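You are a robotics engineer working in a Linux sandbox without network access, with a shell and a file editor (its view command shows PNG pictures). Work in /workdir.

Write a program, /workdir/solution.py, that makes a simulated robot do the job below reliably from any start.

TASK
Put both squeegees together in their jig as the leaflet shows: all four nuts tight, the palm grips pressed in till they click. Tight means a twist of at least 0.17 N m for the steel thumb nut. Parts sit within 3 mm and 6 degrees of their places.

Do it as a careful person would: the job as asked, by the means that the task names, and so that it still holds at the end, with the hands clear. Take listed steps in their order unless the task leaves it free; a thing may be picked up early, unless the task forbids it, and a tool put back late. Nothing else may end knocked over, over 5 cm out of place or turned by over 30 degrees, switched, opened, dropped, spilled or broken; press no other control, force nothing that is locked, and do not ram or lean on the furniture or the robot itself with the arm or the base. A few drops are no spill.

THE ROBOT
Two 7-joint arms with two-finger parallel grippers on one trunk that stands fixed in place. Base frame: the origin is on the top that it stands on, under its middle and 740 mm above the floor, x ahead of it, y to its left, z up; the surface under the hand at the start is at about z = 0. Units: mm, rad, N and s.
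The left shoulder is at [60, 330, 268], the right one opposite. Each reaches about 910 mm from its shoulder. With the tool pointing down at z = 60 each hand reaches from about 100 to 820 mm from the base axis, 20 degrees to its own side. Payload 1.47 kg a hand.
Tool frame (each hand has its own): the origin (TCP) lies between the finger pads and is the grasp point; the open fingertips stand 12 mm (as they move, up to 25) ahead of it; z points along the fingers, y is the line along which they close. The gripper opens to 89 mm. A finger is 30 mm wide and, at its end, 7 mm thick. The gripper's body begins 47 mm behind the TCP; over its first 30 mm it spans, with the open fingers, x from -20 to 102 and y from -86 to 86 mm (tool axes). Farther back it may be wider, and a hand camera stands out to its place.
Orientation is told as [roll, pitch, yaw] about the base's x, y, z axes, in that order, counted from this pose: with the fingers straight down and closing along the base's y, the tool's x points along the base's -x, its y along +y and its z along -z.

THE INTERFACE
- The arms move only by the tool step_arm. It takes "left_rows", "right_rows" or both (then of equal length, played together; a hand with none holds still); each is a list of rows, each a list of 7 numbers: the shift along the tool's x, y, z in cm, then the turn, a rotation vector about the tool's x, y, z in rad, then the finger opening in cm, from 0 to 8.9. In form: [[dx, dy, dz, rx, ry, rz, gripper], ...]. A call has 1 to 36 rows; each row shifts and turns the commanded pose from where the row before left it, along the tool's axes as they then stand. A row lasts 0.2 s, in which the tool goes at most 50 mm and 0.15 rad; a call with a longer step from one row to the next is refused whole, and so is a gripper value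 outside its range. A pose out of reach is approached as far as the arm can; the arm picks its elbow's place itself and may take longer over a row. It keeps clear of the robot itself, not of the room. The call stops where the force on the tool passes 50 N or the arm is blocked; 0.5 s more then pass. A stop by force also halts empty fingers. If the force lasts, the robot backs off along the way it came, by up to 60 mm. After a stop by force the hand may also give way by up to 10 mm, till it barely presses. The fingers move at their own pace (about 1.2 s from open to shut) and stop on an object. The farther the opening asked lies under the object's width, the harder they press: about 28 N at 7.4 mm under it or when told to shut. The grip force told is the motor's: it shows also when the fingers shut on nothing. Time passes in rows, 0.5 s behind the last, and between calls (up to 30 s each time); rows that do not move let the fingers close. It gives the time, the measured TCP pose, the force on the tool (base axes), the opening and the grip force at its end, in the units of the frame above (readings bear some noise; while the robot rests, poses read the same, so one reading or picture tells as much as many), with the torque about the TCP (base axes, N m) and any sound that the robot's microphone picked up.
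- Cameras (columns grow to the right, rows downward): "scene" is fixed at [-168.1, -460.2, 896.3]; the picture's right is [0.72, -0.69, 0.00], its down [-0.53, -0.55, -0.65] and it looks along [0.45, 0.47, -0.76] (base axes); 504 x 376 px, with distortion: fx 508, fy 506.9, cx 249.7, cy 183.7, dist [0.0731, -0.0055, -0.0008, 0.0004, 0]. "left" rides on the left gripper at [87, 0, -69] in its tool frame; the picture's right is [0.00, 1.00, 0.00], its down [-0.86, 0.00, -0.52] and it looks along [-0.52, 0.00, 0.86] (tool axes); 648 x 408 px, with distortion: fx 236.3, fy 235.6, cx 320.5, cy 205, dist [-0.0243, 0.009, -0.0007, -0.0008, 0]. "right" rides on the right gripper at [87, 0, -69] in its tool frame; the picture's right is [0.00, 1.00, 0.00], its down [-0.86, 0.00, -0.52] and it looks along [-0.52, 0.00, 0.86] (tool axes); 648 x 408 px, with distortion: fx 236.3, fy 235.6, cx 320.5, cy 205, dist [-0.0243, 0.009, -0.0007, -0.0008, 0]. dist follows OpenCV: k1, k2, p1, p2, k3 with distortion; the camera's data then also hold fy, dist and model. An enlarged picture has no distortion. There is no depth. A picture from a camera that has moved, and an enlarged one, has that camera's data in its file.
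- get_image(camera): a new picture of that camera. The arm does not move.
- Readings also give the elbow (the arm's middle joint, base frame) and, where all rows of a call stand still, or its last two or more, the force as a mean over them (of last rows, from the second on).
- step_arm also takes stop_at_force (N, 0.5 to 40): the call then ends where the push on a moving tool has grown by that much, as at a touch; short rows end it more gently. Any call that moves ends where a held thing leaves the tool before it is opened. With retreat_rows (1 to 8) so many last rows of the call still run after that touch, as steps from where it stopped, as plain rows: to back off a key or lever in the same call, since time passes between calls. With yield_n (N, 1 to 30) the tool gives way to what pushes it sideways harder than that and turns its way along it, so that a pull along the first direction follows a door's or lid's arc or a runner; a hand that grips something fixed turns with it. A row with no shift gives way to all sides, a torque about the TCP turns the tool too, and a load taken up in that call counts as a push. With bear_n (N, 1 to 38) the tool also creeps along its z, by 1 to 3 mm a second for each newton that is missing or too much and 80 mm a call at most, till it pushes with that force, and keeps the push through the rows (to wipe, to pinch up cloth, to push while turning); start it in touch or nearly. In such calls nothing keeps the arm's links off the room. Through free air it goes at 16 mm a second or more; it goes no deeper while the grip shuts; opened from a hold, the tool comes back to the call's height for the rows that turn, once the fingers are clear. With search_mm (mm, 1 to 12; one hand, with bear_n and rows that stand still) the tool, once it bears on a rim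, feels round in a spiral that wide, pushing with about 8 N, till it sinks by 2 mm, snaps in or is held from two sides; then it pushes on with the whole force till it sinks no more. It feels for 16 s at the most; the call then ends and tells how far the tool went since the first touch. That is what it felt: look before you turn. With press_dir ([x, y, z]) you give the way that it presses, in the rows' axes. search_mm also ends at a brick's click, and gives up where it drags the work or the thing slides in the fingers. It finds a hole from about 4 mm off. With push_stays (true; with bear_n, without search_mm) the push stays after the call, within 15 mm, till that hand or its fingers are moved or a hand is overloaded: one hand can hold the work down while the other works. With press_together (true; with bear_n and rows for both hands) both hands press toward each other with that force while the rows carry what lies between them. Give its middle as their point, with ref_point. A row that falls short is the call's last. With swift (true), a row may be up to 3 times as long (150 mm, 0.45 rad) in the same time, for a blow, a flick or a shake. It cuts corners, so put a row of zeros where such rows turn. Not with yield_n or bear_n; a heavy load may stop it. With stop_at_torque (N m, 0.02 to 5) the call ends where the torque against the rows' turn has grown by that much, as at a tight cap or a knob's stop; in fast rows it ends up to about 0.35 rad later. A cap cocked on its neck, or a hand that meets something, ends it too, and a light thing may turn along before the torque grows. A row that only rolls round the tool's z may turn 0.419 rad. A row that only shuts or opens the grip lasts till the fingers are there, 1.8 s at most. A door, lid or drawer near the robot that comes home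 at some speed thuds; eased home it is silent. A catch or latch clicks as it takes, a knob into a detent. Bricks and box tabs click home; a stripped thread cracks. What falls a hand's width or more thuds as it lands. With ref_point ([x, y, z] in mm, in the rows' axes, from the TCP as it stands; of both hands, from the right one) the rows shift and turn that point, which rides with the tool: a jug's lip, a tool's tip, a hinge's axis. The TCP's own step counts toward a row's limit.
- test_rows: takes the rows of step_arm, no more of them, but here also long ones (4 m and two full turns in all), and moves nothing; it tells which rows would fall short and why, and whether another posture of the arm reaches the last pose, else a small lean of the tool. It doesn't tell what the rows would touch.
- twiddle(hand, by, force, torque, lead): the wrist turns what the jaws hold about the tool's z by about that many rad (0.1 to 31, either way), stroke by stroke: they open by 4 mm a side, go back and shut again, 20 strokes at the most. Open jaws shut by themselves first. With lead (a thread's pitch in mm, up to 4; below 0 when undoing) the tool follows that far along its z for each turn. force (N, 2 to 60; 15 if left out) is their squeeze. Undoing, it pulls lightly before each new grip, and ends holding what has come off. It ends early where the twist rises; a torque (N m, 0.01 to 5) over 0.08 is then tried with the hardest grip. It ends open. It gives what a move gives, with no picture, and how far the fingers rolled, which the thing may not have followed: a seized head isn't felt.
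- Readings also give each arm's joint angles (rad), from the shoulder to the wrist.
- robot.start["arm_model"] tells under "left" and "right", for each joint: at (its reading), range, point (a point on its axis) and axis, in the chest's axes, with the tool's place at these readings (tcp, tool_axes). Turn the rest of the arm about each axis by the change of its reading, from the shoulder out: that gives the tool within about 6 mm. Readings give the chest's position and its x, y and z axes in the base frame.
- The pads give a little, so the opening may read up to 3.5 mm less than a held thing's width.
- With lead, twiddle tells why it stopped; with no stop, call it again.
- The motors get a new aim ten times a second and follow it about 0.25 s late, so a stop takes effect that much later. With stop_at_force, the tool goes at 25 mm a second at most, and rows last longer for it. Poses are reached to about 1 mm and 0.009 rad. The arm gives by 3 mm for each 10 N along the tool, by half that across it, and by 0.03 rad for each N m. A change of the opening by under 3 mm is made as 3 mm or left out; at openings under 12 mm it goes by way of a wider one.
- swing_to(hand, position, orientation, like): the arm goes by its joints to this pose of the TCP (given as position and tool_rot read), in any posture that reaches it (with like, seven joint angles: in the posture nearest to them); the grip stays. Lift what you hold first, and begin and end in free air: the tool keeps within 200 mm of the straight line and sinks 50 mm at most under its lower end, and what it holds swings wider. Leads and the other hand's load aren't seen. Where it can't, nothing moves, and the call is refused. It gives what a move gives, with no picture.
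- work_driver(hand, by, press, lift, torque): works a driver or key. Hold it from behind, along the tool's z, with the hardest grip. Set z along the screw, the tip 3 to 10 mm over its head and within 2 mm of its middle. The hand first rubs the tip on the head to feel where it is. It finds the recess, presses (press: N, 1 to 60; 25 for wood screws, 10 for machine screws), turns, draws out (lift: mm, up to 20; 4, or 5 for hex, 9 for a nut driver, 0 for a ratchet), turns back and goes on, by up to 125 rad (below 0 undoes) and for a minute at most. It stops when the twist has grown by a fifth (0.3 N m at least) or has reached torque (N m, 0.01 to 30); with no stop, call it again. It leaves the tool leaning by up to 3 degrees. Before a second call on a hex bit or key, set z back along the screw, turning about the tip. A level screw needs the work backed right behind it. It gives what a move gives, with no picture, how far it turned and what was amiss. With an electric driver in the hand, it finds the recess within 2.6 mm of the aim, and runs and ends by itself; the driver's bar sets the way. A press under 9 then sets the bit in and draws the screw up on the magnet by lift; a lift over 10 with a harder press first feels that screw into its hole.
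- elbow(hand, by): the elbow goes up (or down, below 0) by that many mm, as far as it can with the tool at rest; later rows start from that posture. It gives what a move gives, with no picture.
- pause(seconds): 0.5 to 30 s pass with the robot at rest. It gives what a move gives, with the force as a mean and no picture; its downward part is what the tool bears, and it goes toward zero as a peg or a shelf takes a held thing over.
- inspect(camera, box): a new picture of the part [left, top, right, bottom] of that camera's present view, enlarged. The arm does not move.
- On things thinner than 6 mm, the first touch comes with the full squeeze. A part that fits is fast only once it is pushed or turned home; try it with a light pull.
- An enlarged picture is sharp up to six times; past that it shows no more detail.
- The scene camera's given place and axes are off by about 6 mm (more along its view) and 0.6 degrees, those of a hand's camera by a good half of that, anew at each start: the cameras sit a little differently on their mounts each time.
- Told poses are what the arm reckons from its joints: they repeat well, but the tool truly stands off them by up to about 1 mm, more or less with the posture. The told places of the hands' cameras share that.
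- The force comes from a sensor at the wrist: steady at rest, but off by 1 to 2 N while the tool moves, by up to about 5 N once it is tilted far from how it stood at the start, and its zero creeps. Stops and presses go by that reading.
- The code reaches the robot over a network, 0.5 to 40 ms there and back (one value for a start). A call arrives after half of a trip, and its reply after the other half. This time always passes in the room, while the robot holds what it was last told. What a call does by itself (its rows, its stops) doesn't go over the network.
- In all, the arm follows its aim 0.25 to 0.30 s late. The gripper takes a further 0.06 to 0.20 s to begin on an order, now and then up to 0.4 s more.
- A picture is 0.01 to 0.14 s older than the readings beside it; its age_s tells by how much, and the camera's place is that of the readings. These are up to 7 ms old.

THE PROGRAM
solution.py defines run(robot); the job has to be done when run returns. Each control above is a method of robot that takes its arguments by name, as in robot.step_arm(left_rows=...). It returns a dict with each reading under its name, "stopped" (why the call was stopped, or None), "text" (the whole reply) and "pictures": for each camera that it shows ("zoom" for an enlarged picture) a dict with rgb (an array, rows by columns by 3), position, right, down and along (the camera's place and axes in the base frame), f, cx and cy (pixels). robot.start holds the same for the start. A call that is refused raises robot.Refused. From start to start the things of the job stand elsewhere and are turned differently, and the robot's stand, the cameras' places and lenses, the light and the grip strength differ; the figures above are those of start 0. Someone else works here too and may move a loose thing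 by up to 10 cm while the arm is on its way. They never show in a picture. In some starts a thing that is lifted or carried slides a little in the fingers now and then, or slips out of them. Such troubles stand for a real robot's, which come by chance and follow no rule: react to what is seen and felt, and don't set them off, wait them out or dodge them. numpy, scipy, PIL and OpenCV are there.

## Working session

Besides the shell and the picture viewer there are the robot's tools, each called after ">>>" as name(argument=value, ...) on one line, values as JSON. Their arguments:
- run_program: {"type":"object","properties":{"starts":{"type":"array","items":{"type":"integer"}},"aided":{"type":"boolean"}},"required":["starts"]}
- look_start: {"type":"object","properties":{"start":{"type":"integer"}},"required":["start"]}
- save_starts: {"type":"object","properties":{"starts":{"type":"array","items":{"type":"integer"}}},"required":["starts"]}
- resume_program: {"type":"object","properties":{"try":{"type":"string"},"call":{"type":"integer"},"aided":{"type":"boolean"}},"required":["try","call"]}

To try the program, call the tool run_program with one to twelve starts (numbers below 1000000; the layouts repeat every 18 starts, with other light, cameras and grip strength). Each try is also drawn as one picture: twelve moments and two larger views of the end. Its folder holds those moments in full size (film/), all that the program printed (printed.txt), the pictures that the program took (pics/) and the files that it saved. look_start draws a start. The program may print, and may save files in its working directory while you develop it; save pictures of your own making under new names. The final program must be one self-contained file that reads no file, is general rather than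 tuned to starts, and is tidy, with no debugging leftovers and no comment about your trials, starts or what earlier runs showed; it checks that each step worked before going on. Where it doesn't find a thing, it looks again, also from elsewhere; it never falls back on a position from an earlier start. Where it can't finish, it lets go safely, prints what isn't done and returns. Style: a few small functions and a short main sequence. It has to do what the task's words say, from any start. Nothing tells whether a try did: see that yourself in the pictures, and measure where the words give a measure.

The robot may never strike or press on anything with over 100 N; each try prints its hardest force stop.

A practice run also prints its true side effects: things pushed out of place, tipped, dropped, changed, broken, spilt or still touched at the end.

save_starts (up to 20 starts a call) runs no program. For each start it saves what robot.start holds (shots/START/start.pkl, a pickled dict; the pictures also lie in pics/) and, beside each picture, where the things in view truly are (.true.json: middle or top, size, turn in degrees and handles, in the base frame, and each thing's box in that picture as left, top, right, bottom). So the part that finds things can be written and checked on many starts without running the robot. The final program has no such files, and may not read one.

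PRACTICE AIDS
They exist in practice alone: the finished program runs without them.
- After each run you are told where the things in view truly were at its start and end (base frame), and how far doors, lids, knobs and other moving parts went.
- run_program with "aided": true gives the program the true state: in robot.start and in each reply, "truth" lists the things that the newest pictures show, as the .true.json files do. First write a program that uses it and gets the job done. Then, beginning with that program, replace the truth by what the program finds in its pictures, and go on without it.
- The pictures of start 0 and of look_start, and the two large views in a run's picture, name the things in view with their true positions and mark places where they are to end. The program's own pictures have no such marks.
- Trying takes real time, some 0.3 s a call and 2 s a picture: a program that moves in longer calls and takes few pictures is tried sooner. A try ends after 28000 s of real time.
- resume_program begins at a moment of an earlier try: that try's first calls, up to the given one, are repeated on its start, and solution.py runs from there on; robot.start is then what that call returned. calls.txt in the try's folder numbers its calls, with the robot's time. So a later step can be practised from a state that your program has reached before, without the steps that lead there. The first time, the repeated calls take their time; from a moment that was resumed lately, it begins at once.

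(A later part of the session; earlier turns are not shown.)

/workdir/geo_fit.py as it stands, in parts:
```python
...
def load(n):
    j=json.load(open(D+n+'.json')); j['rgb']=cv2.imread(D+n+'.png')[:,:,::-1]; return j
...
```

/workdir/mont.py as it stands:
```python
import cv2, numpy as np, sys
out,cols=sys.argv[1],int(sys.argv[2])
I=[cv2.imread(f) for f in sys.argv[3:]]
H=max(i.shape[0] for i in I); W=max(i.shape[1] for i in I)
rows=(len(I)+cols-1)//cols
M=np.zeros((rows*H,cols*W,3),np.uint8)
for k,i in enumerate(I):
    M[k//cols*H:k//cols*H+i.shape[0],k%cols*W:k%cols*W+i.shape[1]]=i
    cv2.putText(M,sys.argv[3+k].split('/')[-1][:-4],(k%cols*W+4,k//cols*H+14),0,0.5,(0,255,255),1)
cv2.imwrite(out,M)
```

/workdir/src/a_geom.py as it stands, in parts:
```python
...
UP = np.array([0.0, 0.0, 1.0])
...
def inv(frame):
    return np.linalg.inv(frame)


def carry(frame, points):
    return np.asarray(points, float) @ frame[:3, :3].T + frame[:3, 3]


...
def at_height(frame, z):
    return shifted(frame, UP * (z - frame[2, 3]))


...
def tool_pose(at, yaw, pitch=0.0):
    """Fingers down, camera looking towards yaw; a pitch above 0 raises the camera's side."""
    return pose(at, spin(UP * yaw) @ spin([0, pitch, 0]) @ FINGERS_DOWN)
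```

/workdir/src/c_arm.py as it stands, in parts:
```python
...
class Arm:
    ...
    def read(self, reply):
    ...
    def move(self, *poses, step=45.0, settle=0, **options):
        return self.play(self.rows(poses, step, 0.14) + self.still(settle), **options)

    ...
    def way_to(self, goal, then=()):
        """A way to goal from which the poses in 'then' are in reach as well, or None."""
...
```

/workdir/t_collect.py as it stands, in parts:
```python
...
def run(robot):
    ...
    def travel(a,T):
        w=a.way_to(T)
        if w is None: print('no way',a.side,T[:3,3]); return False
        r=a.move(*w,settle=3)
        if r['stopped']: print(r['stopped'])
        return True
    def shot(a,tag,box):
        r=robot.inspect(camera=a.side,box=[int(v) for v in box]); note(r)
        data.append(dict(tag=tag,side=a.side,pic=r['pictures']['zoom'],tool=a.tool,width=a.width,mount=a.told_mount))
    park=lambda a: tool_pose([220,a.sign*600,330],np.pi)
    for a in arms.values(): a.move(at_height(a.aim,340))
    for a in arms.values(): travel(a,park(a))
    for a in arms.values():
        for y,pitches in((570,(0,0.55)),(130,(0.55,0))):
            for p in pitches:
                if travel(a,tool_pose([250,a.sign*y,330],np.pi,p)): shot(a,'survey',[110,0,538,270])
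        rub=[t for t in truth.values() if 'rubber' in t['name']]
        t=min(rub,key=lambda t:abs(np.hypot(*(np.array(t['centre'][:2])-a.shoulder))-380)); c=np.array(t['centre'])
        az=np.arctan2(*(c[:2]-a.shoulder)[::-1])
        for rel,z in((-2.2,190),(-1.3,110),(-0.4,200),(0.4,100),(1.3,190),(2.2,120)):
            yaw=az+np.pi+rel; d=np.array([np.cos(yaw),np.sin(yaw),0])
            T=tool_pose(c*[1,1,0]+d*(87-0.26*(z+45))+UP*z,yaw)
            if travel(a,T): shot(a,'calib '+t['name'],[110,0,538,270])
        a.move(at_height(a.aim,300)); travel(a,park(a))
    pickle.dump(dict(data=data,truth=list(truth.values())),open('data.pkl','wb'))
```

>>> run_program(starts=[0,2], aided=true)

```text
start 0: the program ran to its end; ended at 81 s after 72 calls; force stops 0; side effects: none; picture: runs/006_start0/film.png
truly, at the start (base frame, mm): squeegee jig middle [370.0, -20.0, 12.0], turned -90.0 degrees; long squeegee holder middle [513.0, 352.0, 25.0], turned 69.0 degrees; green squeegee rubber middle [389.0, -315.0, 20.0], turned -90.0 degrees; long clamp strip middle [314.0, 275.0, 19.0], turned -90.0 degrees; short squeegee holder middle [488.0, -315.0, 25.0], turned -90.0 degrees; orange squeegee rubber middle [389.0, 275.0, 20.0], turned -90.0 degrees; short clamp strip middle [314.0, -315.0, 19.0], turned -90.0 degrees; steel thumb nut middle [151.0, 229.0, 9.0], turned -22.0 degrees; steel thumb nut middle [233.0, 362.0, 17.0], turned -22.0 degrees; palm grip middle [234.0, 147.0, 16.0], turned 144.0 degrees; steel thumb nut middle [250.0, -360.0, 17.0], turned -90.0 degrees; steel thumb nut middle [243.0, -459.0, 17.0], turned 104.0 degrees; palm grip middle [250.0, -245.0, 16.0], turned -90.0 degrees; squeegees parts board middle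 [380.0, -315.0, 8.0], turned -90.0 degrees; squeegees parts board middle [380.0, 275.0, 8.0], turned -90.0 degrees; leaflet middle [662.0, -47.0, 133.0], turned -89.0 degrees
truly, at the end (base frame, mm): squeegee jig middle [370.0, -20.0, 12.0], turned -90.0 degrees; long squeegee holder middle [513.0, 352.0, 25.0], turned 69.0 degrees; green squeegee rubber middle [389.0, -315.0, 20.0], turned -90.0 degrees; long clamp strip middle [314.0, 275.0, 19.0], turned -90.0 degrees; short squeegee holder middle [488.0, -315.0, 25.0], turned -90.0 degrees; orange squeegee rubber middle [389.0, 275.0, 20.0], turned -90.0 degrees; short clamp strip middle [314.0, -315.0, 19.0], turned -90.0 degrees; steel thumb nut middle [151.0, 229.0, 9.0], turned -22.0 degrees; steel thumb nut middle [233.0, 362.0, 17.0], turned -22.0 degrees; palm grip middle [234.0, 147.0, 16.0], turned 144.0 degrees; steel thumb nut middle [250.0, -360.0, 17.0], turned -90.0 degrees; steel thumb nut middle [243.0, -459.0, 17.0], turned 104.0 degrees; palm grip middle [250.0, -245.0, 16.0], turned -90.0 degrees

start 2: the program ran to its end; ended at 82 s after 72 calls; force stops 0; side effects: none; picture: runs/006_start2/film.png
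truly, at the start (base frame, mm): squeegee jig middle [370.0, -120.0, 12.0], turned -90.0 degrees; long squeegee holder middle [564.0, 241.0, 24.0], turned 121.0 degrees; green squeegee rubber middle [389.0, -415.0, 20.0], turned -90.0 degrees; long clamp strip middle [314.0, 175.0, 19.0], turned -90.0 degrees; short squeegee holder middle [514.0, -542.0, 25.0], turned 68.0 degrees; orange squeegee rubber middle [389.0, 175.0, 20.0], turned -90.0 degrees; short clamp strip middle [314.0, -415.0, 19.0], turned -90.0 degrees; palm grip middle [242.0, 57.0, 16.0], turned 8.0 degrees; steel thumb nut middle [255.0, -426.0, 17.0], turned 169.0 degrees; steel thumb nut middle [266.0, -578.0, 11.0], turned 0.0 degrees; palm grip middle [250.0, -345.0, 16.0], turned -90.0 degrees; leaflet middle [655.0, -120.0, 133.0], turned -90.0 degrees; squeegees parts board middle [380.0, 175.0, 8.0], turned -90.0 degrees; squeegees parts board middle [380.0, -415.0, 8.0], turned -90.0 degrees
truly, at the end (base frame, mm): squeegee jig middle [370.0, -120.0, 12.0], turned -90.0 degrees; long squeegee holder middle [564.0, 241.0, 24.0], turned 121.0 degrees; green squeegee rubber middle [389.0, -415.0, 20.0], turned -90.0 degrees; long clamp strip middle [314.0, 175.0, 19.0], turned -90.0 degrees; short squeegee holder middle [514.0, -542.0, 25.0], turned 68.0 degrees; orange squeegee rubber middle [389.0, 175.0, 20.0], turned -90.0 degrees; short clamp strip middle [314.0, -415.0, 19.0], turned -90.0 degrees; palm grip middle [242.0, 57.0, 16.0], turned 8.0 degrees; steel thumb nut middle [255.0, -426.0, 17.0], turned 169.0 degrees; steel thumb nut middle [266.0, -578.0, 11.0], turned 0.0 degrees; palm grip middle [250.0, -345.0, 16.0], turned -90.0 degrees; squeegees parts board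 middle [380.0, -415.0, 8.0], turned -90.0 degrees
```

```bash
cd /workdir; ls -d runs/*| tail -2; for d in $(ls -d runs/* | tail -2); do cat $d/printed.txt; done; d=$(ls -d runs/* | tail -1); python3 mont.py v/m1.png 3 $(ls $d/pics/*zoom.png | head -12)
```

```text
runs/006_start0
runs/006_start2
```

View /workdir/v/m1.png

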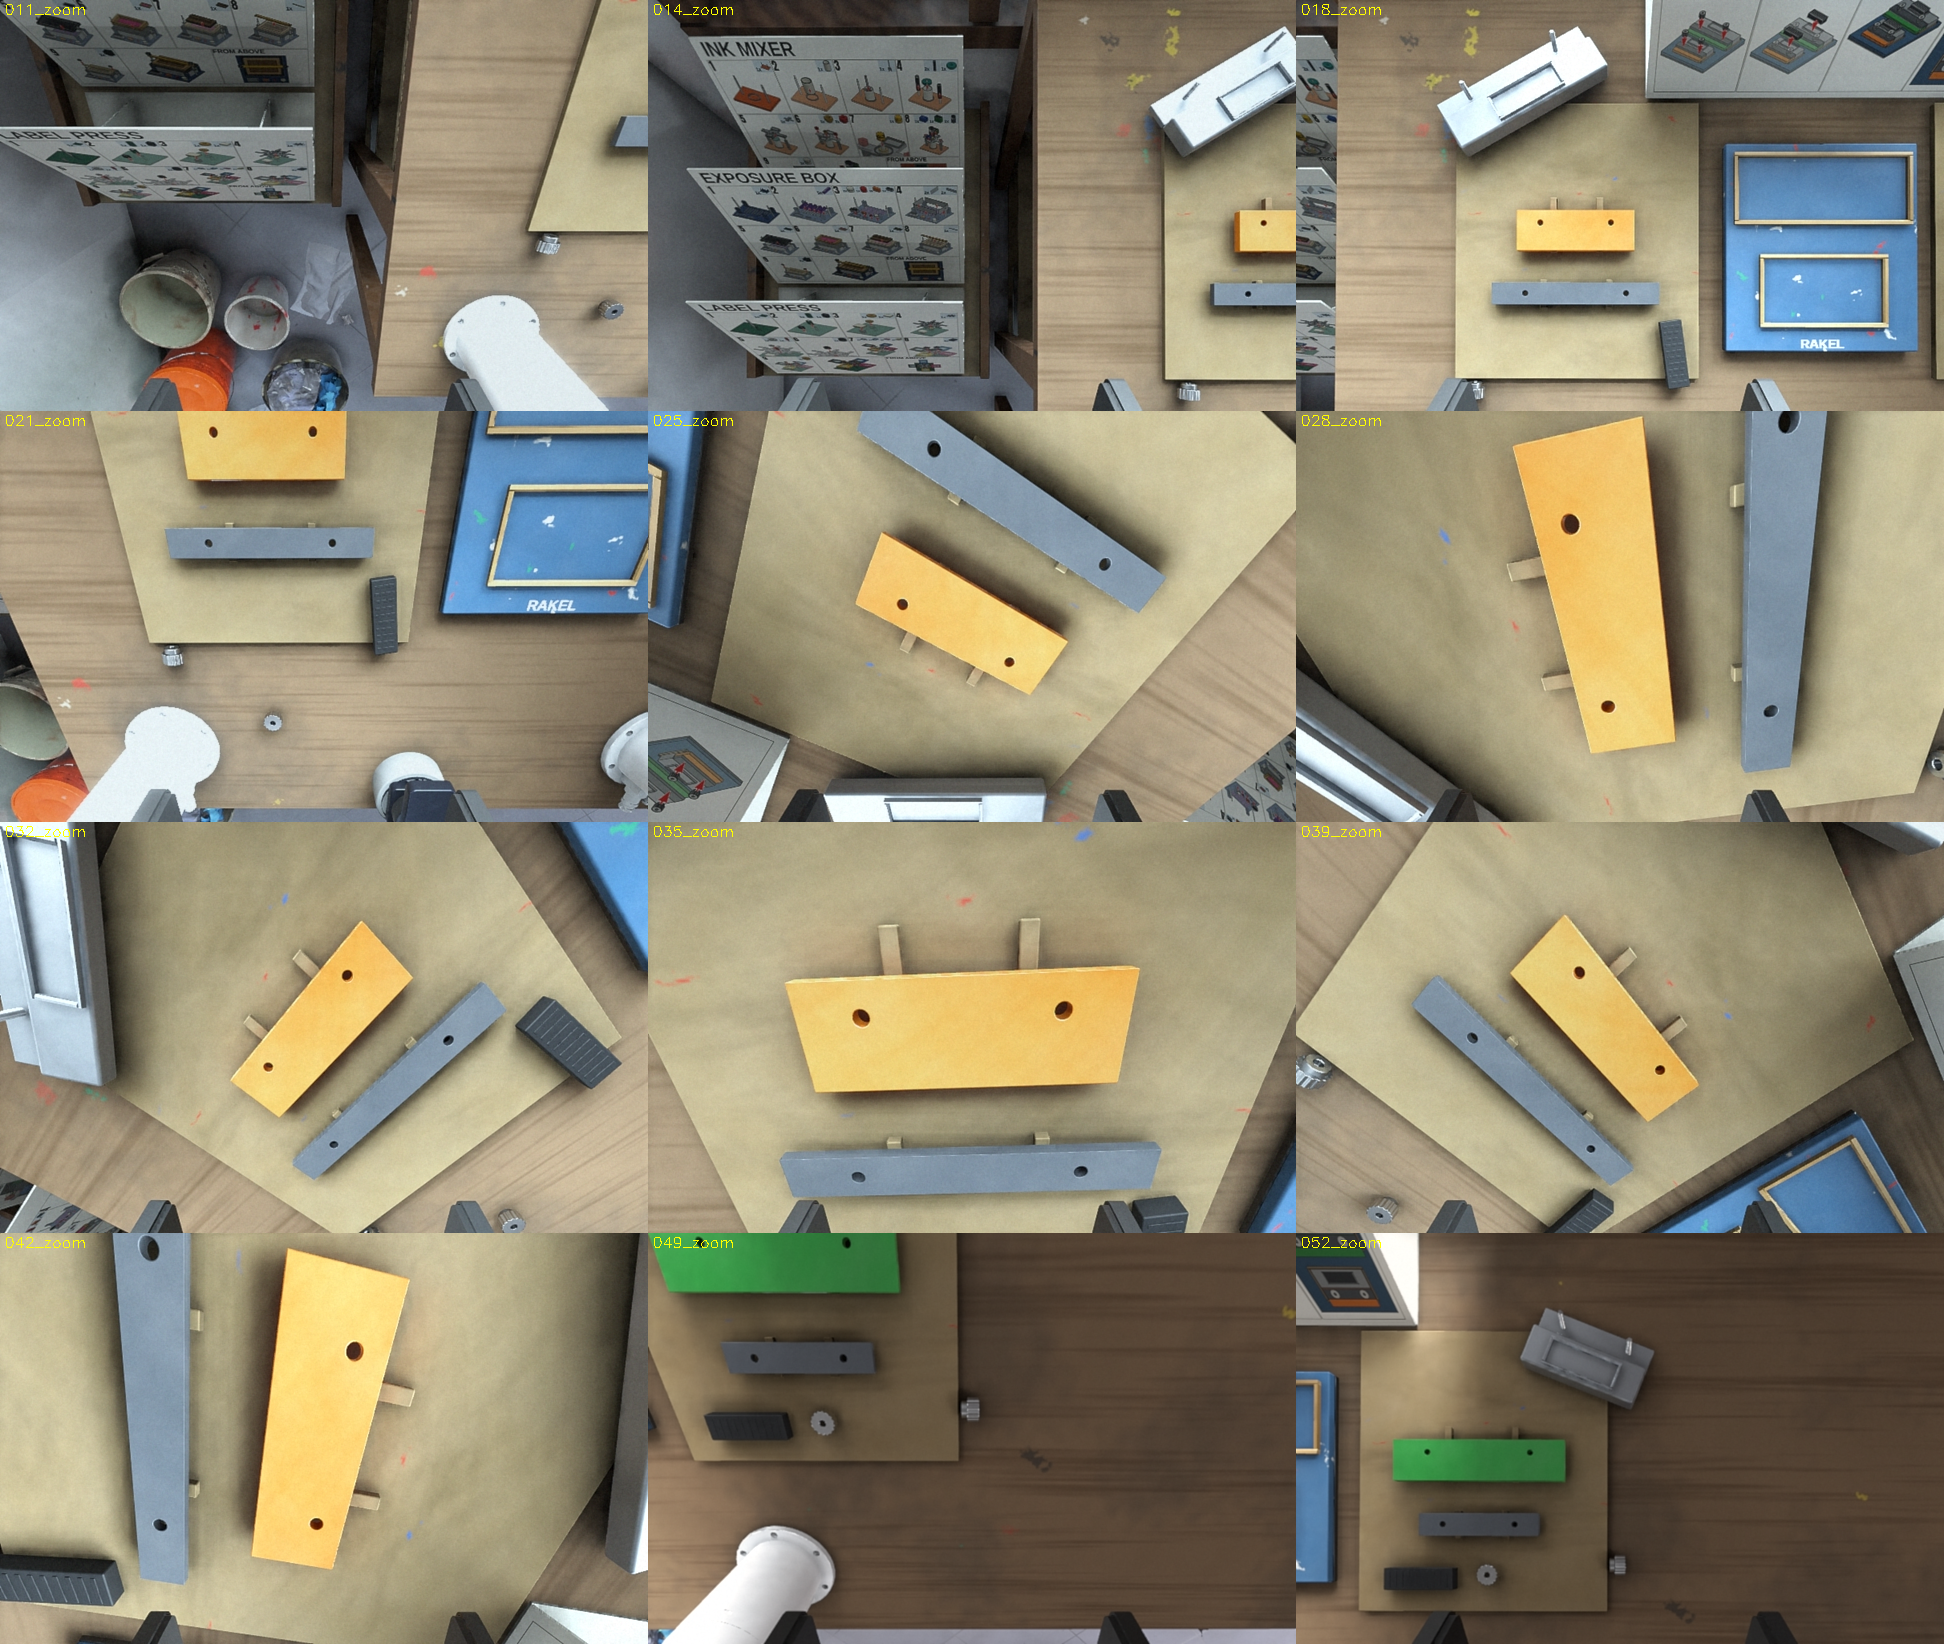

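```bash
cd /workdir
python3 - <<'E'
s=open('t_collect.py').read()
s=s.replace("    pickle.dump(","""    for a in arms.values():
        for t in list(truth.values()):
            if 'board' in t['name'] or 'leaflet' in t['name']: continue
            c=np.array(t['centre'])
            if min(arms.values(),key=lambda b:np.hypot(*(c[:2]-b.shoulder))) is not a: continue
            az=np.arctan2(*(c[:2]-a.shoulder)[::-1]); size=max(t['size'][:2])
            for rel in (-0.7,0.7):
                for p,k in ((0,1),(-0.35,1),(-0.5,0.6)):
                    yaw=az+np.pi+rel*k; d=np.array([np.cos(yaw),np.sin(yaw),0]); phi=0.3-p; dist=max(190,size*1.25)
                    T=tool_pose([0,0,0],yaw,p); T[:3,3]=c+dist*(np.cos(phi)*UP-np.sin(phi)*d)-carry(T,a.told_mount[:3,3])
                    if np.linalg.norm(T[:2,3]-a.aim[:2,3])>150: a.move(at_height(a.aim,max(170,a.aim[2,3])))
                    w=a.way_to(T)
                    if w is None: continue
                    r=a.move(*w,settle=3)
                    if r['stopped']: print(r['stopped'])
                    L=a.lens; cam=a.tool@a.told_mount; q=carry(inv(cam),c); u,v=q[:2]/q[2]*L['f']+[L['cx'],L['cy']]
                    hh=max(34,(size/2+25)*L['f']/q[2]); hw=hh*648/408
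                    shot(a,'close '+t['name'],[max(0,u-hw),max(0,v-hh),min(648,u+hw),min(408,v+hh)]); data[-1]['thing']=t
                    break
                else: print('no view',t['name'],c)
        a.move(at_height(a.aim,300)); travel(a,park(a))
    pickle.dump(""")
s=s.replace("if 'board' in t['name'] or","if 'rubber' in t['name'] or 'board' in t['name'] or")
open('t_collect.py','w').write(s)
E
cat src/a_geom.py src/c_arm.py t_collect.py > solution.py
```

```text
(no output)
```

>>> run_program(starts=[2,8,12,13,15,17], aided=true)

```text
start 2: the program ran to its end; ended at 177 s after 155 calls; force stops 0; side effects: none; picture: runs/007_start2/film.png
truly, at the start (base frame, mm): squeegee jig middle [370.0, -120.0, 12.0], turned -90.0 degrees; long squeegee holder middle [564.0, 241.0, 24.0], turned 121.0 degrees; green squeegee rubber middle [389.0, -415.0, 20.0], turned -90.0 degrees; long clamp strip middle [314.0, 175.0, 19.0], turned -90.0 degrees; short squeegee holder middle [514.0, -542.0, 25.0], turned 68.0 degrees; orange squeegee rubber middle [389.0, 175.0, 20.0], turned -90.0 degrees; short clamp strip middle [314.0, -415.0, 19.0], turned -90.0 degrees; palm grip middle [242.0, 57.0, 16.0], turned 8.0 degrees; steel thumb nut middle [255.0, -426.0, 17.0], turned 169.0 degrees; steel thumb nut middle [266.0, -578.0, 11.0], turned 0.0 degrees; palm grip middle [250.0, -345.0, 16.0], turned -90.0 degrees; leaflet middle [655.0, -120.0, 133.0], turned -90.0 degrees; squeegees parts board middle [380.0, 175.0, 8.0], turned -90.0 degrees; squeegees parts board middle [380.0, -415.0, 8.0], turned -90.0 degrees
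truly, at the end (base frame, mm): squeegee jig middle [370.0, -120.0, 12.0], turned -90.0 degrees; long squeegee holder middle [564.0, 241.0, 24.0], turned 121.0 degrees; green squeegee rubber middle [389.0, -415.0, 20.0], turned -90.0 degrees; long clamp strip middle [314.0, 175.0, 19.0], turned -90.0 degrees; short squeegee holder middle [514.0, -542.0, 25.0], turned 68.0 degrees; orange squeegee rubber middle [389.0, 175.0, 20.0], turned -90.0 degrees; short clamp strip middle [314.0, -415.0, 19.0], turned -90.0 degrees; palm grip middle [242.0, 57.0, 16.0], turned 8.0 degrees; steel thumb nut middle [255.0, -426.0, 17.0], turned 169.0 degrees; steel thumb nut middle [266.0, -578.0, 11.0], turned 0.0 degrees; palm grip middle [250.0, -345.0, 16.0], turned -90.0 degrees; squeegees parts board middle [380.0, -415.0, 8.0], turned -90.0 degrees

start 8: the program ran to its end; ended at 175 s after 155 calls; force stops 0; side effects: none; picture: runs/007_start8/film.png
truly, at the start (base frame, mm): squeegee jig middle [258.0, -74.0, 12.0], turned 83.0 degrees; long squeegee holder middle [438.0, 225.0, 25.0], turned -90.0 degrees; green squeegee rubber middle [339.0, -365.0, 20.0], turned -90.0 degrees; long clamp strip middle [264.0, 225.0, 19.0], turned -90.0 degrees; short squeegee holder middle [438.0, -365.0, 25.0], turned -90.0 degrees; orange squeegee rubber middle [339.0, 225.0, 20.0], turned -90.0 degrees; short clamp strip middle [264.0, -365.0, 19.0], turned -90.0 degrees; palm grip middle [242.0, 369.0, 16.0], turned -178.0 degrees; steel thumb nut middle [210.0, -374.0, 17.0], turned 51.0 degrees; steel thumb nut middle [72.0, -431.0, 9.0], turned 53.0 degrees; palm grip middle [200.0, -295.0, 16.0], turned -90.0 degrees; leaflet middle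 [605.0, -70.0, 133.0], turned -90.0 degrees; squeegees parts board middle [330.0, 225.0, 8.0], turned -90.0 degrees; squeegees parts board middle [330.0, -365.0, 8.0], turned -90.0 degrees
truly, at the end (base frame, mm): squeegee jig middle [258.0, -74.0, 12.0], turned 83.0 degrees; long squeegee holder middle [438.0, 225.0, 25.0], turned -90.0 degrees; green squeegee rubber middle [339.0, -365.0, 20.0], turned -90.0 degrees; long clamp strip middle [264.0, 225.0, 19.0], turned -90.0 degrees; short squeegee holder middle [438.0, -365.0, 25.0], turned -90.0 degrees; orange squeegee rubber middle [339.0, 225.0, 20.0], turned -90.0 degrees; short clamp strip middle [264.0, -365.0, 19.0], turned -90.0 degrees; palm grip middle [242.0, 369.0, 16.0], turned -178.0 degrees; steel thumb nut middle [210.0, -374.0, 17.0], turned 51.0 degrees; steel thumb nut middle [72.0, -431.0, 9.0], turned 53.0 degrees; palm grip middle [200.0, -295.0, 16.0], turned -90.0 degrees; squeegees parts board middle [330.0, -365.0, 8.0], turned -90.0 degrees

start 12: the program ran to its end; ended at 180 s after 153 calls; force stops 0; side effects: none; picture: runs/007_start12/film.png
truly, at the start (base frame, mm): squeegee jig middle [320.0, 330.0, 12.0], turned -90.0 degrees; long squeegee holder middle [513.0, 731.0, 24.0], turned 130.0 degrees; green squeegee rubber middle [339.0, 35.0, 20.0], turned -90.0 degrees; long clamp strip middle [264.0, 625.0, 19.0], turned -90.0 degrees; short squeegee holder middle [451.0, -49.0, 25.0], turned 116.0 degrees; orange squeegee rubber middle [339.0, 625.0, 20.0], turned -90.0 degrees; short clamp strip middle [264.0, 35.0, 19.0], turned -90.0 degrees; steel thumb nut middle [99.0, 689.0, 9.0], turned 23.0 degrees; steel thumb nut middle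 [24.0, 731.0, 9.0], turned 110.0 degrees; palm grip middle [71.0, 540.0, 8.0], turned 77.0 degrees; steel thumb nut middle [200.0, -10.0, 17.0], turned -90.0 degrees; steel thumb nut middle [113.0, -104.0, 9.0], turned 90.0 degrees; palm grip middle [202.0, 80.0, 16.0], turned -90.0 degrees; squeegees parts board middle [330.0, 35.0, 8.0], turned -90.0 degrees; leaflet middle [610.0, 323.0, 133.0], turned -89.0 degrees; squeegees parts board middle [330.0, 625.0, 8.0], turned -90.0 degrees
truly, at the end (base frame, mm): squeegee jig middle [320.0, 330.0, 12.0], turned -90.0 degrees; long squeegee holder middle [513.0, 731.0, 24.0], turned 130.0 degrees; green squeegee rubber middle [339.0, 35.0, 20.0], turned -90.0 degrees; long clamp strip middle [264.0, 625.0, 19.0], turned -90.0 degrees; short squeegee holder middle [451.0, -49.0, 25.0], turned 116.0 degrees; orange squeegee rubber middle [339.0, 625.0, 20.0], turned -90.0 degrees; short clamp strip middle [264.0, 35.0, 19.0], turned -90.0 degrees; steel thumb nut middle [99.0, 689.0, 9.0], turned 23.0 degrees; steel thumb nut middle [24.0, 731.0, 9.0], turned 110.0 degrees; palm grip middle [71.0, 540.0, 8.0], turned 77.0 degrees; steel thumb nut middle [200.0, -10.0, 17.0], turned -90.0 degrees; steel thumb nut middle [113.0, -104.0, 9.0], turned 90.0 degrees; palm grip middle [202.0, 80.0, 16.0], turned -90.0 degrees; squeegees parts board middle [330.0, 625.0, 8.0], turned -90.0 degrees

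start 13: the program ran to its end; ended at 176 s after 160 calls; force stops 0; side effects: none; picture: runs/007_start13/film.png
truly, at the start (base frame, mm): squeegee jig middle [370.0, -20.0, 12.0], turned -90.0 degrees; long squeegee holder middle [541.0, 345.0, 25.0], turned 149.0 degrees; green squeegee rubber middle [389.0, -315.0, 20.0], turned -90.0 degrees; long clamp strip middle [314.0, 275.0, 19.0], turned -90.0 degrees; short squeegee holder middle [538.0, -369.0, 25.0], turned 126.0 degrees; orange squeegee rubber middle [389.0, 275.0, 20.0], turned -90.0 degrees; short clamp strip middle [314.0, -315.0, 19.0], turned -90.0 degrees; steel thumb nut middle [137.0, 387.0, 9.0], turned -105.0 degrees; steel thumb nut middle [271.0, 280.0, 17.0], turned -4.0 degrees; palm grip middle [227.0, 151.0, 16.0], turned -76.0 degrees; steel thumb nut middle [250.0, -360.0, 17.0], turned -90.0 degrees; steel thumb nut middle [128.0, -401.0, 9.0], turned -91.0 degrees; palm grip middle [250.0, -245.0, 16.0], turned -90.0 degrees; squeegees parts board middle [380.0, -315.0, 8.0], turned -90.0 degrees; squeegees parts board middle [380.0, 275.0, 8.0], turned -90.0 degrees; leaflet middle [659.0, -29.0, 133.0], turned -90.0 degrees
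truly, at the end (base frame, mm): squeegee jig middle [370.0, -20.0, 12.0], turned -90.0 degrees; long squeegee holder middle [541.0, 345.0, 25.0], turned 149.0 degrees; green squeegee rubber middle [389.0, -315.0, 20.0], turned -90.0 degrees; long clamp strip middle [314.0, 275.0, 19.0], turned -90.0 degrees; short squeegee holder middle [538.0, -369.0, 25.0], turned 126.0 degrees; orange squeegee rubber middle [389.0, 275.0, 20.0], turned -90.0 degrees; short clamp strip middle [314.0, -315.0, 19.0], turned -90.0 degrees; steel thumb nut middle [137.0, 387.0, 9.0], turned -105.0 degrees; steel thumb nut middle [271.0, 280.0, 17.0], turned -4.0 degrees; palm grip middle [227.0, 151.0, 16.0], turned -76.0 degrees; steel thumb nut middle [250.0, -360.0, 17.0], turned -90.0 degrees; steel thumb nut middle [128.0, -401.0, 9.0], turned -91.0 degrees; palm grip middle [250.0, -245.0, 16.0], turned -90.0 degrees

start 15: the program ran to its end; ended at 183 s after 158 calls; force stops 0; side effects: none; picture: runs/007_start15/film.png
truly, at the start (base frame, mm): squeegee jig middle [320.0, -70.0, 12.0], turned -90.0 degrees; long squeegee holder middle [438.0, 225.0, 25.0], turned -90.0 degrees; green squeegee rubber middle [339.0, -365.0, 20.0], turned -90.0 degrees; long clamp strip middle [264.0, 225.0, 19.0], turned -90.0 degrees; short squeegee holder middle [448.0, -409.0, 25.0], turned -109.0 degrees; orange squeegee rubber middle [339.0, 225.0, 20.0], turned -90.0 degrees; short clamp strip middle [264.0, -365.0, 19.0], turned -90.0 degrees; steel thumb nut middle [163.0, 367.0, 17.0], turned 61.0 degrees; steel thumb nut middle [6.0, 224.0, 9.0], turned 9.0 degrees; palm grip middle [156.0, 106.0, 15.0], turned -105.0 degrees; palm grip middle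 [200.0, -295.0, 16.0], turned -90.0 degrees; leaflet middle [608.0, -58.0, 133.0], turned -89.0 degrees; squeegees parts board middle [330.0, -365.0, 8.0], turned -90.0 degrees; squeegees parts board middle [330.0, 225.0, 8.0], turned -90.0 degrees
truly, at the end (base frame, mm): squeegee jig middle [320.0, -70.0, 12.0], turned -90.0 degrees; long squeegee holder middle [438.0, 225.0, 25.0], turned -90.0 degrees; green squeegee rubber middle [339.0, -365.0, 20.0], turned -90.0 degrees; long clamp strip middle [264.0, 225.0, 19.0], turned -90.0 degrees; short squeegee holder middle [448.0, -409.0, 25.0], turned -109.0 degrees; orange squeegee rubber middle [339.0, 225.0, 20.0], turned -90.0 degrees; short clamp strip middle [264.0, -365.0, 19.0], turned -90.0 degrees; steel thumb nut middle [163.0, 367.0, 17.0], turned 61.0 degrees; steel thumb nut middle [6.0, 224.0, 9.0], turned 9.0 degrees; palm grip middle [156.0, 106.0, 15.0], turned -105.0 degrees; steel thumb nut middle [200.0, -368.0, 17.0], turned -11.0 degrees; steel thumb nut middle [145.0, -454.0, 11.0], turned 89.0 degrees; palm grip middle [200.0, -295.0, 16.0], turned -90.0 degrees; squeegees parts board middle [330.0, -365.0, 8.0], turned -90.0 degrees

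start 17: the program ran to its end; ended at 178 s after 153 calls; force stops 0; side effects: none; picture: runs/007_start17/film.png
truly, at the start (base frame, mm): squeegee jig middle [290.0, -25.0, 12.0], turned 0.0 degrees; long squeegee holder middle [547.0, 307.0, 25.0], turned -125.0 degrees; green squeegee rubber middle [389.0, -315.0, 20.0], turned -90.0 degrees; long clamp strip middle [314.0, 275.0, 19.0], turned -90.0 degrees; short squeegee holder middle [489.0, -416.0, 25.0], turned -77.0 degrees; orange squeegee rubber middle [389.0, 275.0, 20.0], turned -90.0 degrees; short clamp strip middle [314.0, -315.0, 19.0], turned -90.0 degrees; steel thumb nut middle [255.0, 374.0, 17.0], turned 71.0 degrees; steel thumb nut middle [231.0, 270.0, 17.0], turned 106.0 degrees; palm grip middle [110.0, 171.0, 8.0], turned 34.0 degrees; steel thumb nut middle [250.0, -360.0, 17.0], turned -90.0 degrees; palm grip middle [250.0, -245.0, 16.0], turned -90.0 degrees; squeegees parts board middle [380.0, -315.0, 8.0], turned -90.0 degrees; squeegees parts board middle [380.0, 275.0, 8.0], turned -90.0 degrees; leaflet middle [655.0, -20.0, 133.0], turned -90.0 degrees
truly, at the end (base frame, mm): squeegee jig middle [290.0, -25.0, 12.0], turned 0.0 degrees; long squeegee holder middle [547.0, 307.0, 25.0], turned -125.0 degrees; green squeegee rubber middle [389.0, -315.0, 20.0], turned -90.0 degrees; long clamp strip middle [314.0, 275.0, 19.0], turned -90.0 degrees; short squeegee holder middle [489.0, -416.0, 25.0], turned -77.0 degrees; orange squeegee rubber middle [389.0, 275.0, 20.0], turned -90.0 degrees; short clamp strip middle [314.0, -315.0, 19.0], turned -90.0 degrees; steel thumb nut middle [255.0, 374.0, 17.0], turned 71.0 degrees; steel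 thumb nut middle [231.0, 270.0, 17.0], turned 106.0 degrees; palm grip middle [110.0, 171.0, 8.0], turned 34.0 degrees; steel thumb nut middle [250.0, -360.0, 17.0], turned -90.0 degrees; steel thumb nut middle [105.0, -425.0, 9.0], turned -56.0 degrees; palm grip middle [250.0, -245.0, 16.0], turned -90.0 degrees
```

```bash
cd /workdir; for d in runs/007*; do echo $d; cat $d/printed.txt; done; python3 -c "
import pickle,glob,cv2,numpy as np
ims=[]
for d in sorted(glob.glob('runs/007*')):
    D=pickle.load(open(d+'/data.pkl','rb'))
    print(d,[(t['centre'],t['tilt']) for t in D['truth'] if 'nut' in t['name']])
    for k,e in enumerate(D['data']):
        if e['tag']=='close steel thumb nut':
            im=e['pic']['rgb'][:,:,::-1]; h,w=im.shape[:2]; c=im[h//2-150:h//2+150,w//2-150:w//2+150]; c=cv2.resize(c,(190,190),interpolation=cv2.INTER_AREA); cv2.putText(c,d[-2:]+' %d'%k,(2,12),0,0.45,(0,255,255),1); ims.append(c)
while len(ims)%8: ims.append(ims[0]*0)
cv2.imwrite('v/m1.png',np.vstack([np.hstack(ims[i:i+8]) for i in range(0,len(ims),8)]))
"
```

```text
runs/007_start12
runs/007_start13
runs/007_start15
runs/007_start17
runs/007_start2
runs/007_start8
runs/007_start12 [([99.0, 689.0, 9.0], 0), ([24.0, 731.0, 9.0], 0), ([200.0, -10.0, 17.0], 0), ([113.0, -104.0, 9.0], 0)]
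runs/007_start13 [([137.0, 387.0, 9.0], 0), ([271.0, 280.0, 17.0], 0), ([250.0, -360.0, 17.0], 0), ([128.0, -401.0, 9.0], 0)]
runs/007_start15 [([163.0, 367.0, 17.0], 0), ([6.0, 224.0, 9.0], 0), ([200.0, -368.0, 17.0], 0), ([145.0, -454.0, 11.0], 90)]
runs/007_start17 [([255.0, 374.0, 17.0], 0), ([231.0, 270.0, 17.0], 0), ([250.0, -360.0, 17.0], 0), ([105.0, -425.0, 9.0], 0)]
runs/007_start2 [([255.0, -426.0, 17.0], 0), ([266.0, -578.0, 11.0], 90), ([108.0, 187.0, 9.0], 0), ([197.0, 299.0, 11.0], 90)]
runs/007_start8 [([210.0, -374.0, 17.0], 0), ([72.0, -431.0, 9.0], 0), ([138.0, 204.0, 11.0], 90), ([76.0, 220.0, 9.0], 0)]
```

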